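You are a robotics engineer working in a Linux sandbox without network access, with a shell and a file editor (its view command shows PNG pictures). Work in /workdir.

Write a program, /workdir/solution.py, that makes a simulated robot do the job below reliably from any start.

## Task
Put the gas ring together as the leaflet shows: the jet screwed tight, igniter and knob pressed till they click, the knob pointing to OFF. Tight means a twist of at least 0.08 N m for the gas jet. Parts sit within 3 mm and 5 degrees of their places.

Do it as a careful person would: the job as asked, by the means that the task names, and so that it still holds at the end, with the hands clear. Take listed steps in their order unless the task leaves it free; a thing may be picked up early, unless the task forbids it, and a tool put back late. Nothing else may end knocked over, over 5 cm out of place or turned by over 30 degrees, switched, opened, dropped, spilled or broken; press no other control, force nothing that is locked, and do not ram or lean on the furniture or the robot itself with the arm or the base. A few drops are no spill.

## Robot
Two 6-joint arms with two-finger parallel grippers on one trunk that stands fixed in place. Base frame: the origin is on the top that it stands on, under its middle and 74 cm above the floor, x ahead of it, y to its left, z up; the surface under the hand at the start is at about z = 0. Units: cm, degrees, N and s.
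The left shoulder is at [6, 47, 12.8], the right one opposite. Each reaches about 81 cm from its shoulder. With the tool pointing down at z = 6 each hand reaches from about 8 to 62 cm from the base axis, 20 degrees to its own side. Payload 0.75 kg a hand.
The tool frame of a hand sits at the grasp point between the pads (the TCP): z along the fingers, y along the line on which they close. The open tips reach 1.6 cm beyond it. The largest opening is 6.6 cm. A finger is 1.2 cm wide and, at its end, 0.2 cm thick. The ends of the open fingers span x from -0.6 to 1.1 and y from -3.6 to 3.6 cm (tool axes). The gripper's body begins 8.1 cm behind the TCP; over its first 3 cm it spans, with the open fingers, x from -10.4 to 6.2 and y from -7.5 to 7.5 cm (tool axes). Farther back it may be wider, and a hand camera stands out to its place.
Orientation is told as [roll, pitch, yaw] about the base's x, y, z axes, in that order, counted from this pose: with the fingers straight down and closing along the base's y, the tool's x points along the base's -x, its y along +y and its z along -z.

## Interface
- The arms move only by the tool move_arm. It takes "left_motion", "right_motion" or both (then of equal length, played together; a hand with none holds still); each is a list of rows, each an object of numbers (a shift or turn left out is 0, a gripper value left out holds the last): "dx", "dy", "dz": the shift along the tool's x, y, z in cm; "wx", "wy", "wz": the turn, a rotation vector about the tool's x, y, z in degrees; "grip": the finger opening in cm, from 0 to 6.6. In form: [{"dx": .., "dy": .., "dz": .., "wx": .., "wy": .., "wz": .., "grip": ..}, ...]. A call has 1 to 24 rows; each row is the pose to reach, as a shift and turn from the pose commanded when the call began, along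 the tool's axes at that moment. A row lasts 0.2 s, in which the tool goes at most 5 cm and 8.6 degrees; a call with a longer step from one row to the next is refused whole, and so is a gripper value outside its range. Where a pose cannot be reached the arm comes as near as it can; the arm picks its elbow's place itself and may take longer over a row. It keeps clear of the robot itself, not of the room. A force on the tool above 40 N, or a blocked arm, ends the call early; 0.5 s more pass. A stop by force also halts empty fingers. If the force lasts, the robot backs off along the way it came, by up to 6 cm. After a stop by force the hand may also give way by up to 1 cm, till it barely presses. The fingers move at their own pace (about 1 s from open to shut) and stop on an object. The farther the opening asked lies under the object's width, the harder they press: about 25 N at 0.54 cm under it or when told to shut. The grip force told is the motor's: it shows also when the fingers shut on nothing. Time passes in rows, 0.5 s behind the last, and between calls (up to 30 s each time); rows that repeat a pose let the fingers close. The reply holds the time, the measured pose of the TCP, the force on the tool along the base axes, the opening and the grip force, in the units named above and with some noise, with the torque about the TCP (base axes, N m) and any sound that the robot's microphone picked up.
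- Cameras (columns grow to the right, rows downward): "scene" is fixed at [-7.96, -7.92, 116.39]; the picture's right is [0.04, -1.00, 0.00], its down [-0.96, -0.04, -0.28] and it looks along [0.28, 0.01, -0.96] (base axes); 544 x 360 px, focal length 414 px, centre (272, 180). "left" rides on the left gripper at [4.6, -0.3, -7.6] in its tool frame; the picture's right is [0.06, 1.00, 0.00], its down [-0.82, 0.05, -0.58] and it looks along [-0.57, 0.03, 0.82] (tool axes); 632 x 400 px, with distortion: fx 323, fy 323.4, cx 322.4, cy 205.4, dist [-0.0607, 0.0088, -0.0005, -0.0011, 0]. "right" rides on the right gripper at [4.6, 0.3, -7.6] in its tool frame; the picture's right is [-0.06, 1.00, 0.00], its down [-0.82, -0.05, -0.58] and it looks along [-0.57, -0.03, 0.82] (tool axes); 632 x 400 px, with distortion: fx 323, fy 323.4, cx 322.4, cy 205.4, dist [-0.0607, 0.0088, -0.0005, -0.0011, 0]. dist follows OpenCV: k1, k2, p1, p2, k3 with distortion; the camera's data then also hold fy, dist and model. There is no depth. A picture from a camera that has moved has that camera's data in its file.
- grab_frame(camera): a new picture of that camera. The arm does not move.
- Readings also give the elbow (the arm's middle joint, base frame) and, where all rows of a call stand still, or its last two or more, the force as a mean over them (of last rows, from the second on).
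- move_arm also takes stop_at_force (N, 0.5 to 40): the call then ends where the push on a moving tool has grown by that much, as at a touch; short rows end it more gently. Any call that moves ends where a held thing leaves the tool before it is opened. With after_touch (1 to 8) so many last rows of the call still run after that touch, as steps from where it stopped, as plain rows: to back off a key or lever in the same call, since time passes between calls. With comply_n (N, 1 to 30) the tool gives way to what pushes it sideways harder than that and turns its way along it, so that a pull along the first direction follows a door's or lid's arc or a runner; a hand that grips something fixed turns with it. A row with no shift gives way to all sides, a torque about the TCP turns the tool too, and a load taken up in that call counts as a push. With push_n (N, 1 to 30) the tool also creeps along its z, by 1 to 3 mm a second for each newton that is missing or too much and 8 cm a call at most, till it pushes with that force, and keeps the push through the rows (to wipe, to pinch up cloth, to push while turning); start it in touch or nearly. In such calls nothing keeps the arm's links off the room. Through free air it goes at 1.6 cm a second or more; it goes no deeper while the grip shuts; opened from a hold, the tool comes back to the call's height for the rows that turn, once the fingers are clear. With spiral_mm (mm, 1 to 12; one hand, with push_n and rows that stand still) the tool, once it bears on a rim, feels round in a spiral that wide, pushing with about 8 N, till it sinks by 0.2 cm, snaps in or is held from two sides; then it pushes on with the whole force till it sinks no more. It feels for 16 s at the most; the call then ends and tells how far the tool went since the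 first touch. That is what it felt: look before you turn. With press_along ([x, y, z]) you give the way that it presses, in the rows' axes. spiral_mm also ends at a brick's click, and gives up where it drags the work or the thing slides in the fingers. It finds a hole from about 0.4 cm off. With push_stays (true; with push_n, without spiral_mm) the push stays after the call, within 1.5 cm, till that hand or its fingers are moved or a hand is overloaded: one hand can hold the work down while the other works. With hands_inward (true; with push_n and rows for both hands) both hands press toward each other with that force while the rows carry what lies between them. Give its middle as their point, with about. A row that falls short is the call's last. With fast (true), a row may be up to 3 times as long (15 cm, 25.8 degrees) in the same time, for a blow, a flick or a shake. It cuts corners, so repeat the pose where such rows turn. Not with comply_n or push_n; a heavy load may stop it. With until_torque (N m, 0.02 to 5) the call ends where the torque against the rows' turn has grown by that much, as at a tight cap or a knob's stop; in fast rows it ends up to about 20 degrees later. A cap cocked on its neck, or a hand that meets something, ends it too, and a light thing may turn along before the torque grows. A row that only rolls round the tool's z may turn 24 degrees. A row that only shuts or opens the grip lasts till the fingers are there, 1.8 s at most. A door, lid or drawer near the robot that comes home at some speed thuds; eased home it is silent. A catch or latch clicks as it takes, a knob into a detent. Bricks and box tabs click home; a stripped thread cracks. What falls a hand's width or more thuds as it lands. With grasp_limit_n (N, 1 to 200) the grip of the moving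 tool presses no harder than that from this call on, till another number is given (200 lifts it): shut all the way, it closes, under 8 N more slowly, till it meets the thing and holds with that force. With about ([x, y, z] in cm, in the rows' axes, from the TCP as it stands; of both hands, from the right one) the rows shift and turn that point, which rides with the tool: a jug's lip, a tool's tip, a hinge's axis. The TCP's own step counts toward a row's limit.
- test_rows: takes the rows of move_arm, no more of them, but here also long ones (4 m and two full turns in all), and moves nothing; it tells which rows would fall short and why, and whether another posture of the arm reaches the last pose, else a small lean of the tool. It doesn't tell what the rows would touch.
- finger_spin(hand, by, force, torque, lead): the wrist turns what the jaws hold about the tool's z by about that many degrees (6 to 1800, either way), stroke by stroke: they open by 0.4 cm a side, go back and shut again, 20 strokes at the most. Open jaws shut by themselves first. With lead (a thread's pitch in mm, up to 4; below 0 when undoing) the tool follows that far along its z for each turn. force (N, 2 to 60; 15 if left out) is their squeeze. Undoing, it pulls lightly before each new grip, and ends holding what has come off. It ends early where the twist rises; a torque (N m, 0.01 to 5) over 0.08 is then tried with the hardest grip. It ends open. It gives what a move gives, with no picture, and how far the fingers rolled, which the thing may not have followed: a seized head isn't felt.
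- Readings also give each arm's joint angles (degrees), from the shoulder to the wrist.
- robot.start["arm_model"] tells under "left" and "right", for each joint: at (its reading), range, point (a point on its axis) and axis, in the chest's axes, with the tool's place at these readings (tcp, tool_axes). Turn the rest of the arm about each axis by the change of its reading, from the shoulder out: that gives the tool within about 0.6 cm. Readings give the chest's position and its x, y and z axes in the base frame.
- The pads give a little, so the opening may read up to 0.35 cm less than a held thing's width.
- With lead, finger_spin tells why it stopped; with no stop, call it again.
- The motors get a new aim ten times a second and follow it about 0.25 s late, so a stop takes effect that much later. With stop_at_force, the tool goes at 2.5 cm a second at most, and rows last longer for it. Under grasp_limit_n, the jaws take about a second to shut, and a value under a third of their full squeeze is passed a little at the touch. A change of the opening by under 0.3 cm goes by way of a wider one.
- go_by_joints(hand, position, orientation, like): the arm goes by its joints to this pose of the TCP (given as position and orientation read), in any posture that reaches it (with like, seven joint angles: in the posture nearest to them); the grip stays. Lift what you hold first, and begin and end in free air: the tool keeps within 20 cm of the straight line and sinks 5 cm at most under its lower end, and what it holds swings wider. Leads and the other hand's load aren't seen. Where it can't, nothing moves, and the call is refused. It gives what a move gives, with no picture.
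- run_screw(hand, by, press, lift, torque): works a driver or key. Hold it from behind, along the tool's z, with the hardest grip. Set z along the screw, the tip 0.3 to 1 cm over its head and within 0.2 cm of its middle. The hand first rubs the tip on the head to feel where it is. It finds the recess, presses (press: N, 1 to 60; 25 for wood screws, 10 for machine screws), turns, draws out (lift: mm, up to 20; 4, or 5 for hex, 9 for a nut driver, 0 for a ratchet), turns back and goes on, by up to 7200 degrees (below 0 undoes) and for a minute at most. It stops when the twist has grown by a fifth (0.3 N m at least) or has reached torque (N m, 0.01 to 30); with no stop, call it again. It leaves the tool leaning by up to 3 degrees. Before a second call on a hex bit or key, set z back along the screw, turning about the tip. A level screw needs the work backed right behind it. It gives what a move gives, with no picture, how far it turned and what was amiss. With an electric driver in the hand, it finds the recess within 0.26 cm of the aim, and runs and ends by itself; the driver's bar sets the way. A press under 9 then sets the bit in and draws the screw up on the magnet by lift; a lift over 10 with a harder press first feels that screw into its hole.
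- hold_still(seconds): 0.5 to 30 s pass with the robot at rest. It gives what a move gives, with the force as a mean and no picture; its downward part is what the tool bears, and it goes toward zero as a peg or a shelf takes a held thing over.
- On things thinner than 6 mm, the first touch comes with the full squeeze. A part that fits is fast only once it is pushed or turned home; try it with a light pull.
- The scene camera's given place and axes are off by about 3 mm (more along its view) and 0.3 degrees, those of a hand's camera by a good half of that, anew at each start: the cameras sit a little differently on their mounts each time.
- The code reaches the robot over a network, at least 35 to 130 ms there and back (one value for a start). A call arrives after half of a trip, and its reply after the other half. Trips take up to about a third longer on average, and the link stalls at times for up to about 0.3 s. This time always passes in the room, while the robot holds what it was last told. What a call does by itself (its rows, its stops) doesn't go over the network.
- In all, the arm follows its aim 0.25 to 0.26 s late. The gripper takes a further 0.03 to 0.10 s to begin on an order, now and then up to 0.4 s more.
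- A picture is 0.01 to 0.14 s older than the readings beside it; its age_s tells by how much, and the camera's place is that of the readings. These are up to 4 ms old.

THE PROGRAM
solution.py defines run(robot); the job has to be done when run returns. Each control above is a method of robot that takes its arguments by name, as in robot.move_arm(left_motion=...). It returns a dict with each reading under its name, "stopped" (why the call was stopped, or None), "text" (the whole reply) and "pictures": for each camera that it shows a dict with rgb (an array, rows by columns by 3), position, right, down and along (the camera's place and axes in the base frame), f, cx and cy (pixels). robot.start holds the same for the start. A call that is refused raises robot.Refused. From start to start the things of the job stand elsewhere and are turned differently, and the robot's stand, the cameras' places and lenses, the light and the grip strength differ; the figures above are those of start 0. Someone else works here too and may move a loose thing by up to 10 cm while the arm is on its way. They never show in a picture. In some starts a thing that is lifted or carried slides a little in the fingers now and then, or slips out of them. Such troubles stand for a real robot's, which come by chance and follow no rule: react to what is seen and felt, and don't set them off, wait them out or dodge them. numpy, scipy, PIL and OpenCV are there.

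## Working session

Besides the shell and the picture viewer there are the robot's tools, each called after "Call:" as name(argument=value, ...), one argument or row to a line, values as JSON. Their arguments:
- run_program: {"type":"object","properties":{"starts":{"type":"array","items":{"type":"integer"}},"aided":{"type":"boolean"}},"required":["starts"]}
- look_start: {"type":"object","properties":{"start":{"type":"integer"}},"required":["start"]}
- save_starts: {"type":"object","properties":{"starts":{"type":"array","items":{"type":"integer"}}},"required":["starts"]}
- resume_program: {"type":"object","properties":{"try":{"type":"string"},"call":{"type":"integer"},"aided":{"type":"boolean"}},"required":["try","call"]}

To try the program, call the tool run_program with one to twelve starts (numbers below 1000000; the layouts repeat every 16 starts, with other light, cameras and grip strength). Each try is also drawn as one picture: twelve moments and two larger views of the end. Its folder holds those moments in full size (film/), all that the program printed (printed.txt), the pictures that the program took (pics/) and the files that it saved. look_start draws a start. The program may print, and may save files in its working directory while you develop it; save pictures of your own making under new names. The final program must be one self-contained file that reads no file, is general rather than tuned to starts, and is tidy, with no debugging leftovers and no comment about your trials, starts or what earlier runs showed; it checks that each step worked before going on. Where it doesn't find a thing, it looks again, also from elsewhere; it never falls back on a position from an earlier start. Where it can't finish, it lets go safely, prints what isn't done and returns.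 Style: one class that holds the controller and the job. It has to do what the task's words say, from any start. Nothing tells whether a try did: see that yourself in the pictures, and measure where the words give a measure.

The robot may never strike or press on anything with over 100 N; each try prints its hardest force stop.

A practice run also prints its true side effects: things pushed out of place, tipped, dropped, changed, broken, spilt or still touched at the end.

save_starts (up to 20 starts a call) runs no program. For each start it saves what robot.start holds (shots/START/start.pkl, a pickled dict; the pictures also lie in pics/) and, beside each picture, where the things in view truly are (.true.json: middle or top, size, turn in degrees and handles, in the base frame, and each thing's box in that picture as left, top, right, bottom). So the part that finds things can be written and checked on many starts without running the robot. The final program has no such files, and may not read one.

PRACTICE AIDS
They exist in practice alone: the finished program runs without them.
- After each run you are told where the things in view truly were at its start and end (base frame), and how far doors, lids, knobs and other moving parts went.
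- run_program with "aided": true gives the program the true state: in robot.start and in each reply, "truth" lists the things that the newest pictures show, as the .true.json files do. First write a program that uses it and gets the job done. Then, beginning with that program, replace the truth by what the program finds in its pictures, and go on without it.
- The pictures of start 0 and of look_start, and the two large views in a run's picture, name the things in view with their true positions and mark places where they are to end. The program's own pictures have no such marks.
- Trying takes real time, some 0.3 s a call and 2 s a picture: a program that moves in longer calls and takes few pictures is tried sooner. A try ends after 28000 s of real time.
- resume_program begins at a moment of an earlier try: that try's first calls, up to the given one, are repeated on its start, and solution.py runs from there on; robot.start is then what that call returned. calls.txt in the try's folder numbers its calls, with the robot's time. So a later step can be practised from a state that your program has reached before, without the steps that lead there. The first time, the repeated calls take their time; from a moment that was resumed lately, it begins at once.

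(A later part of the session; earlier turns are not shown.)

View /workdir/v/c0.png

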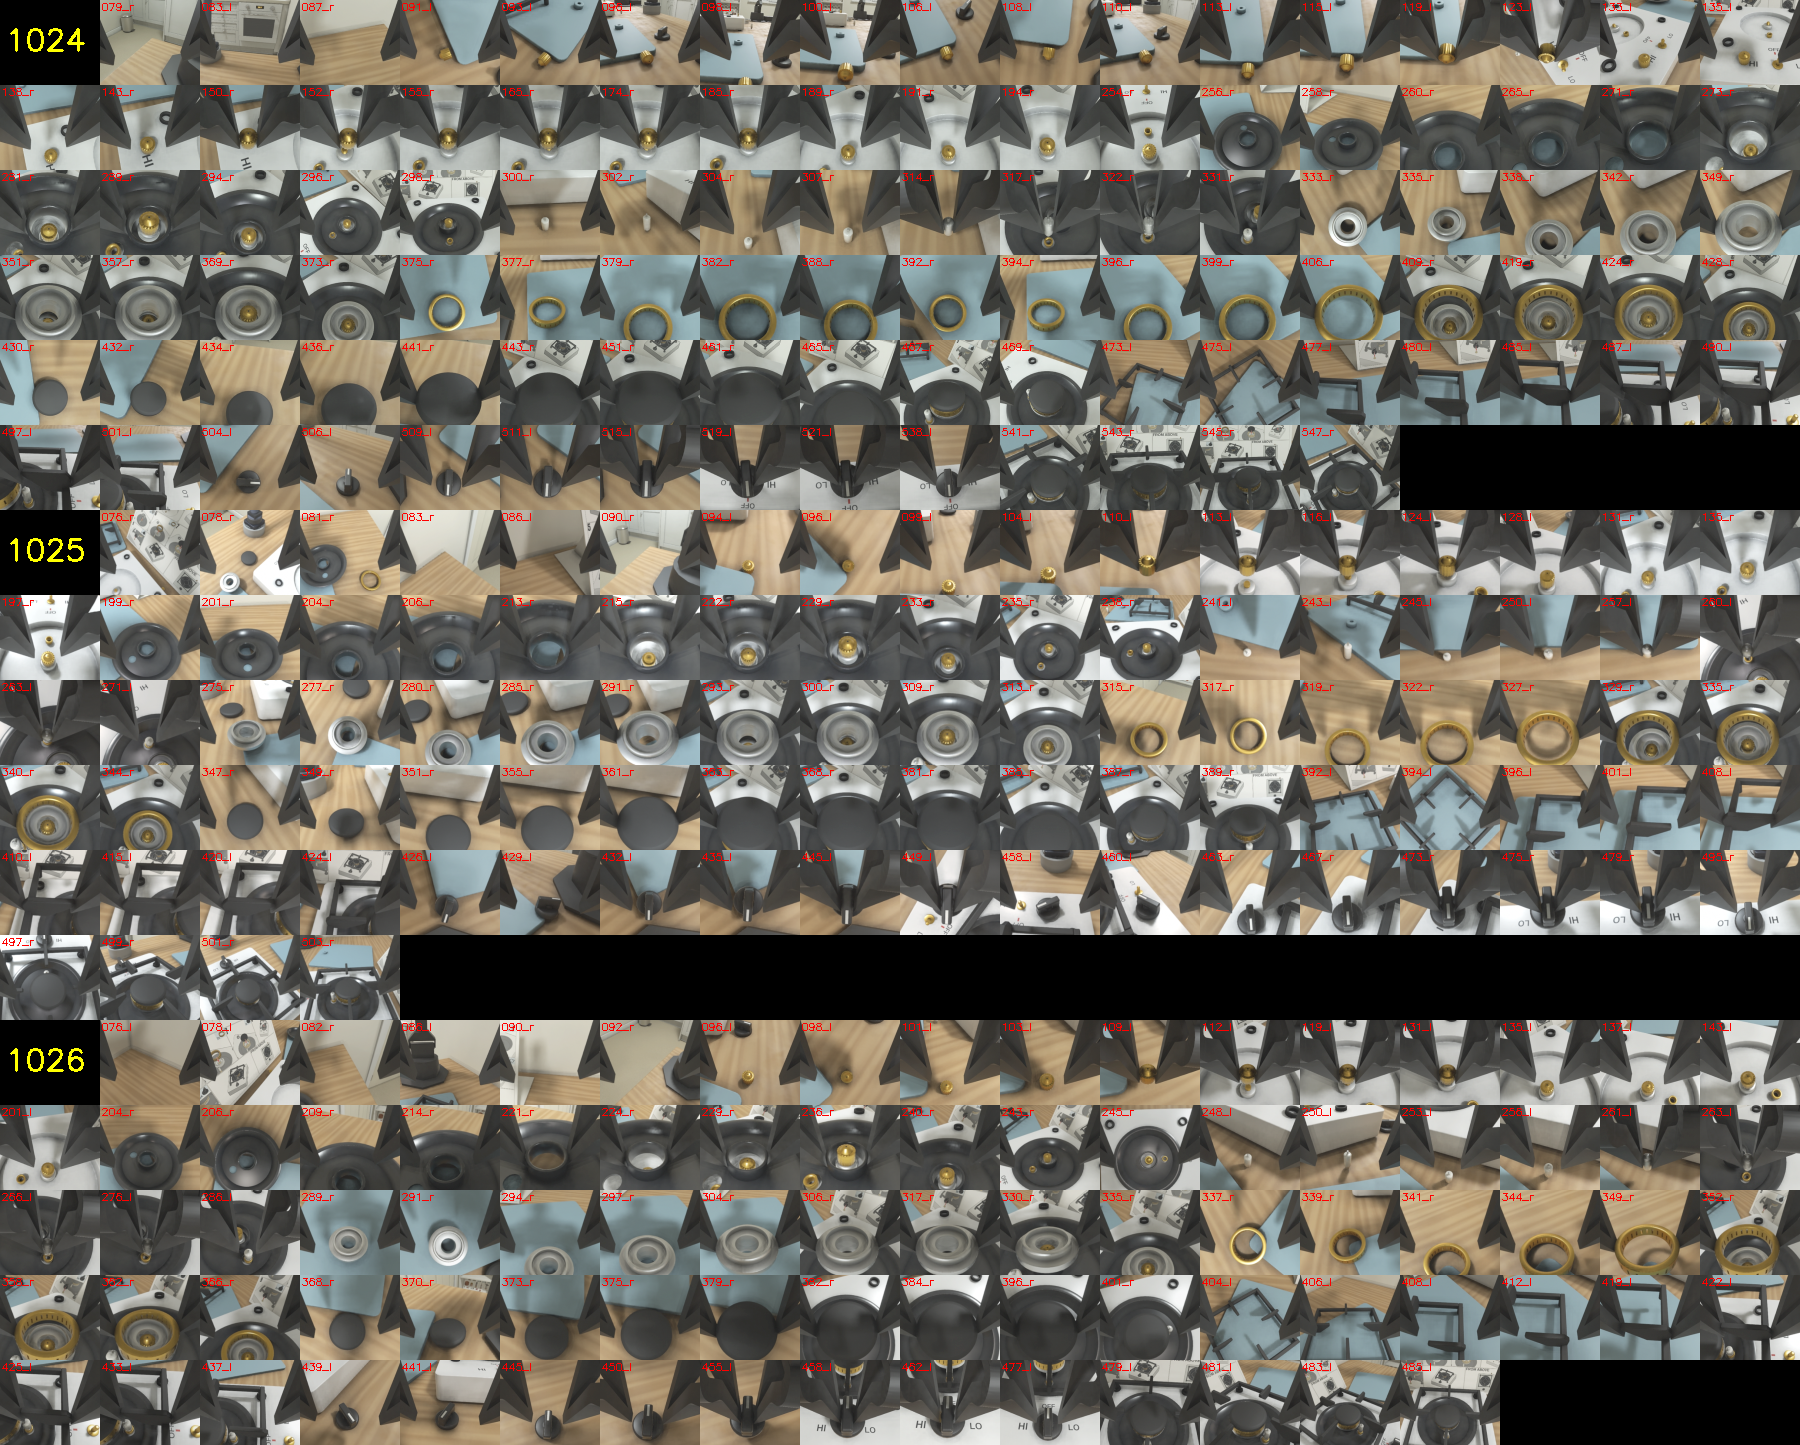

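View /workdir/v/c1.png

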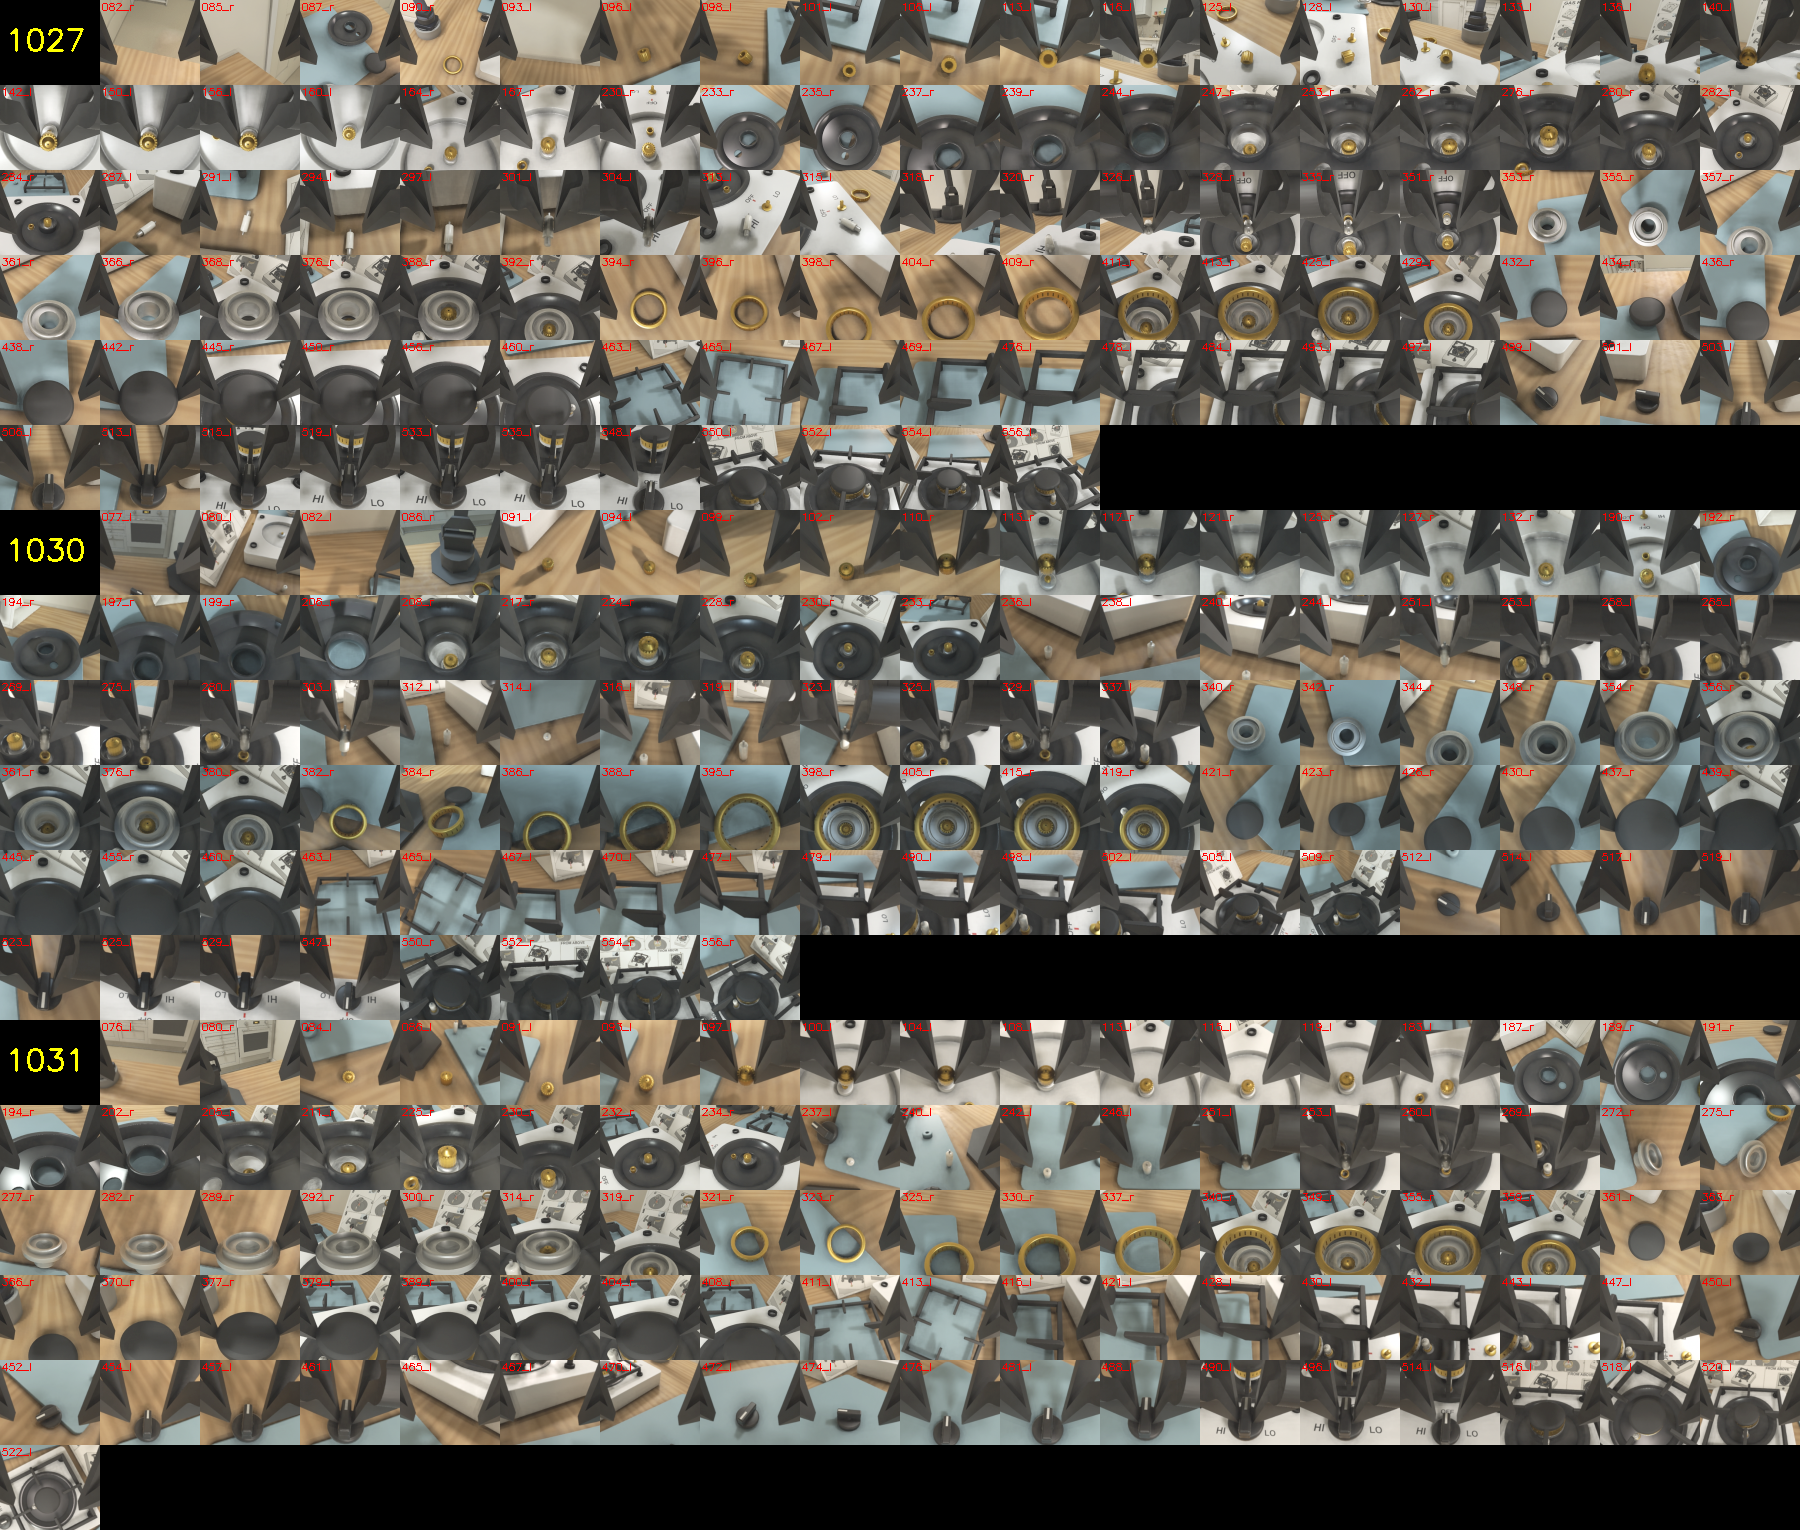

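View /workdir/v/c2.png

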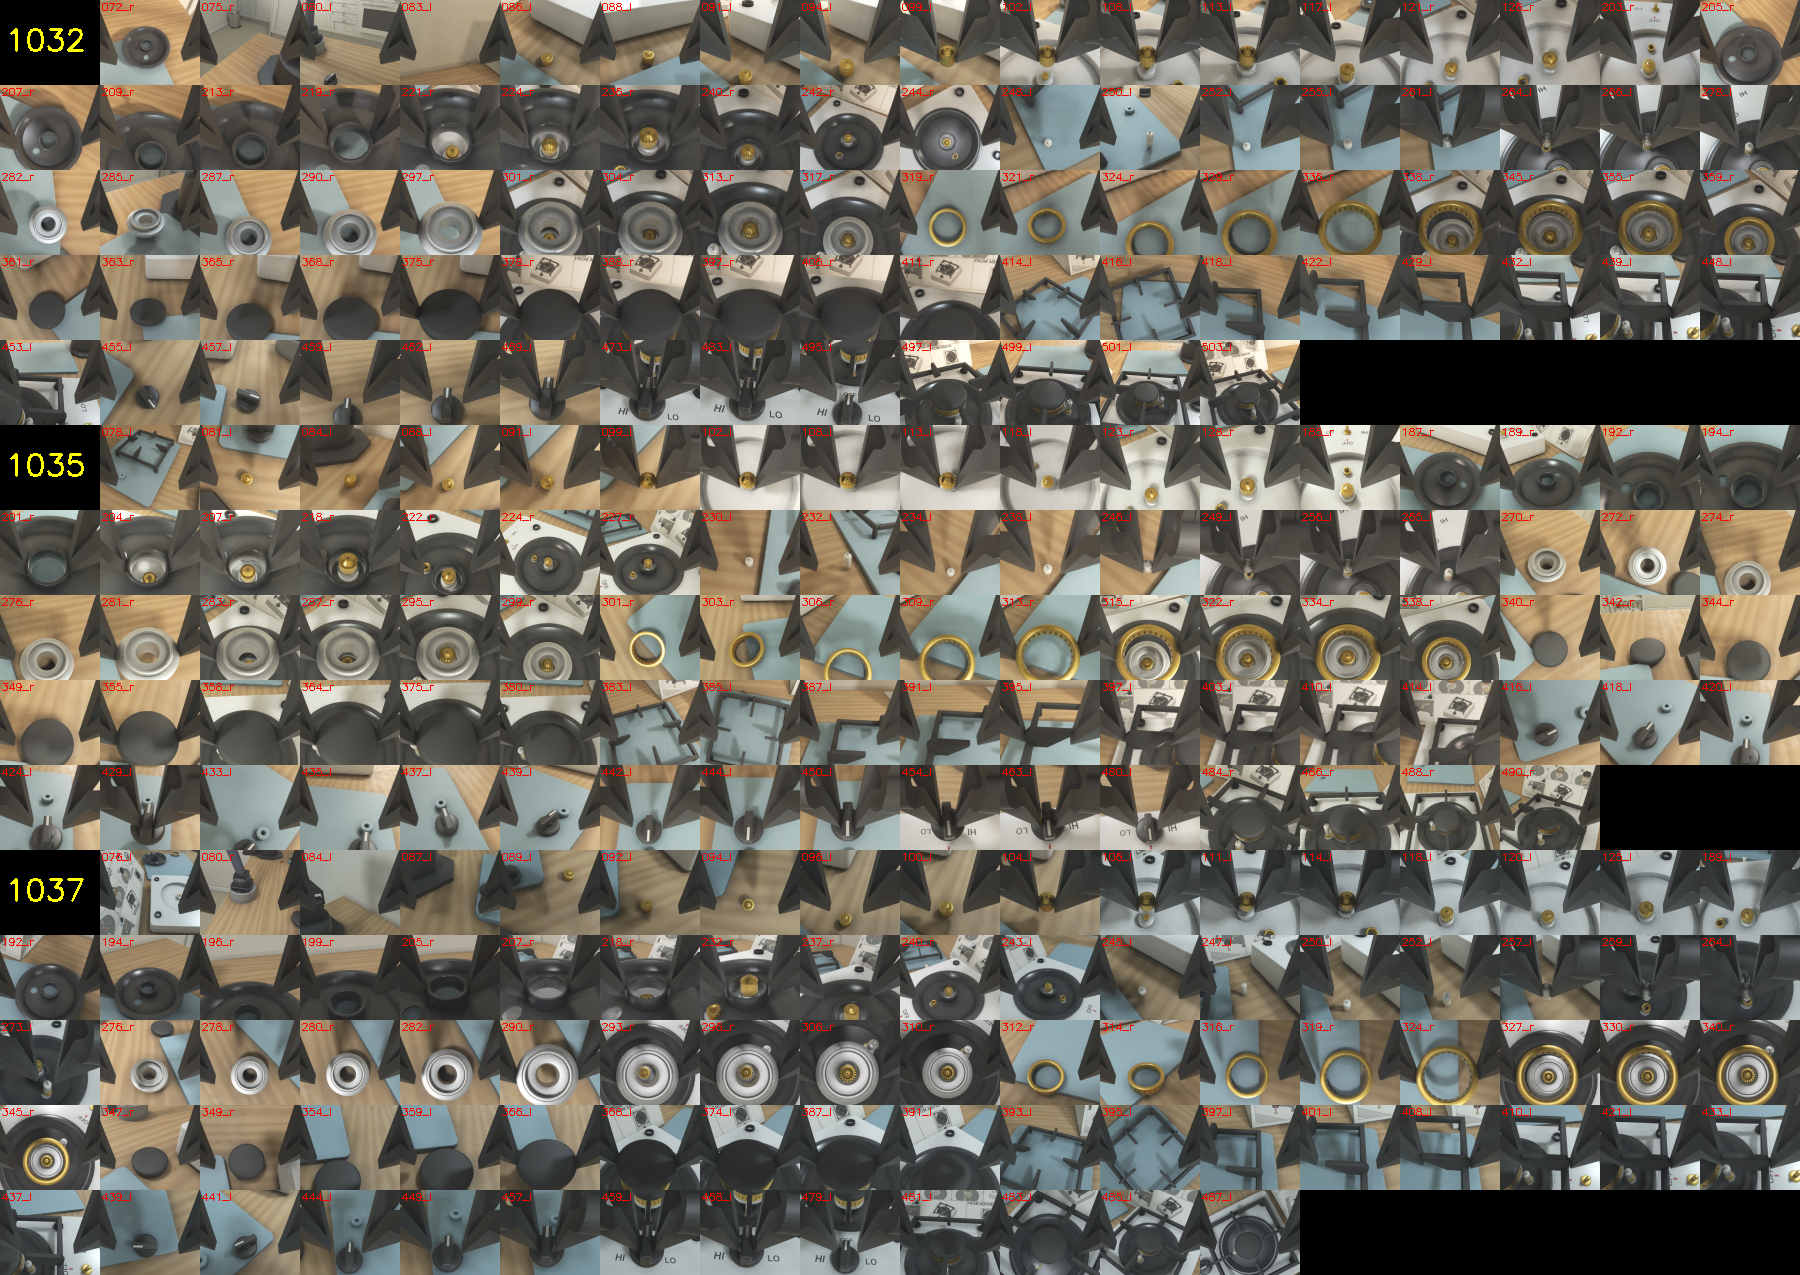

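View /workdir/v/c3.png

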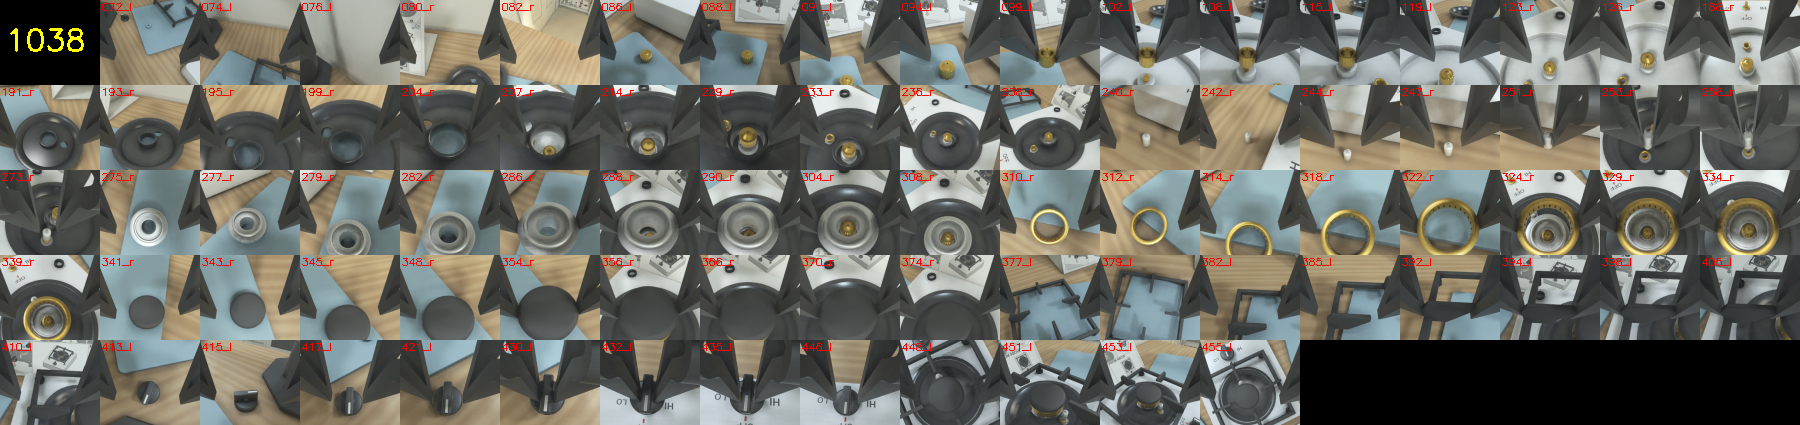

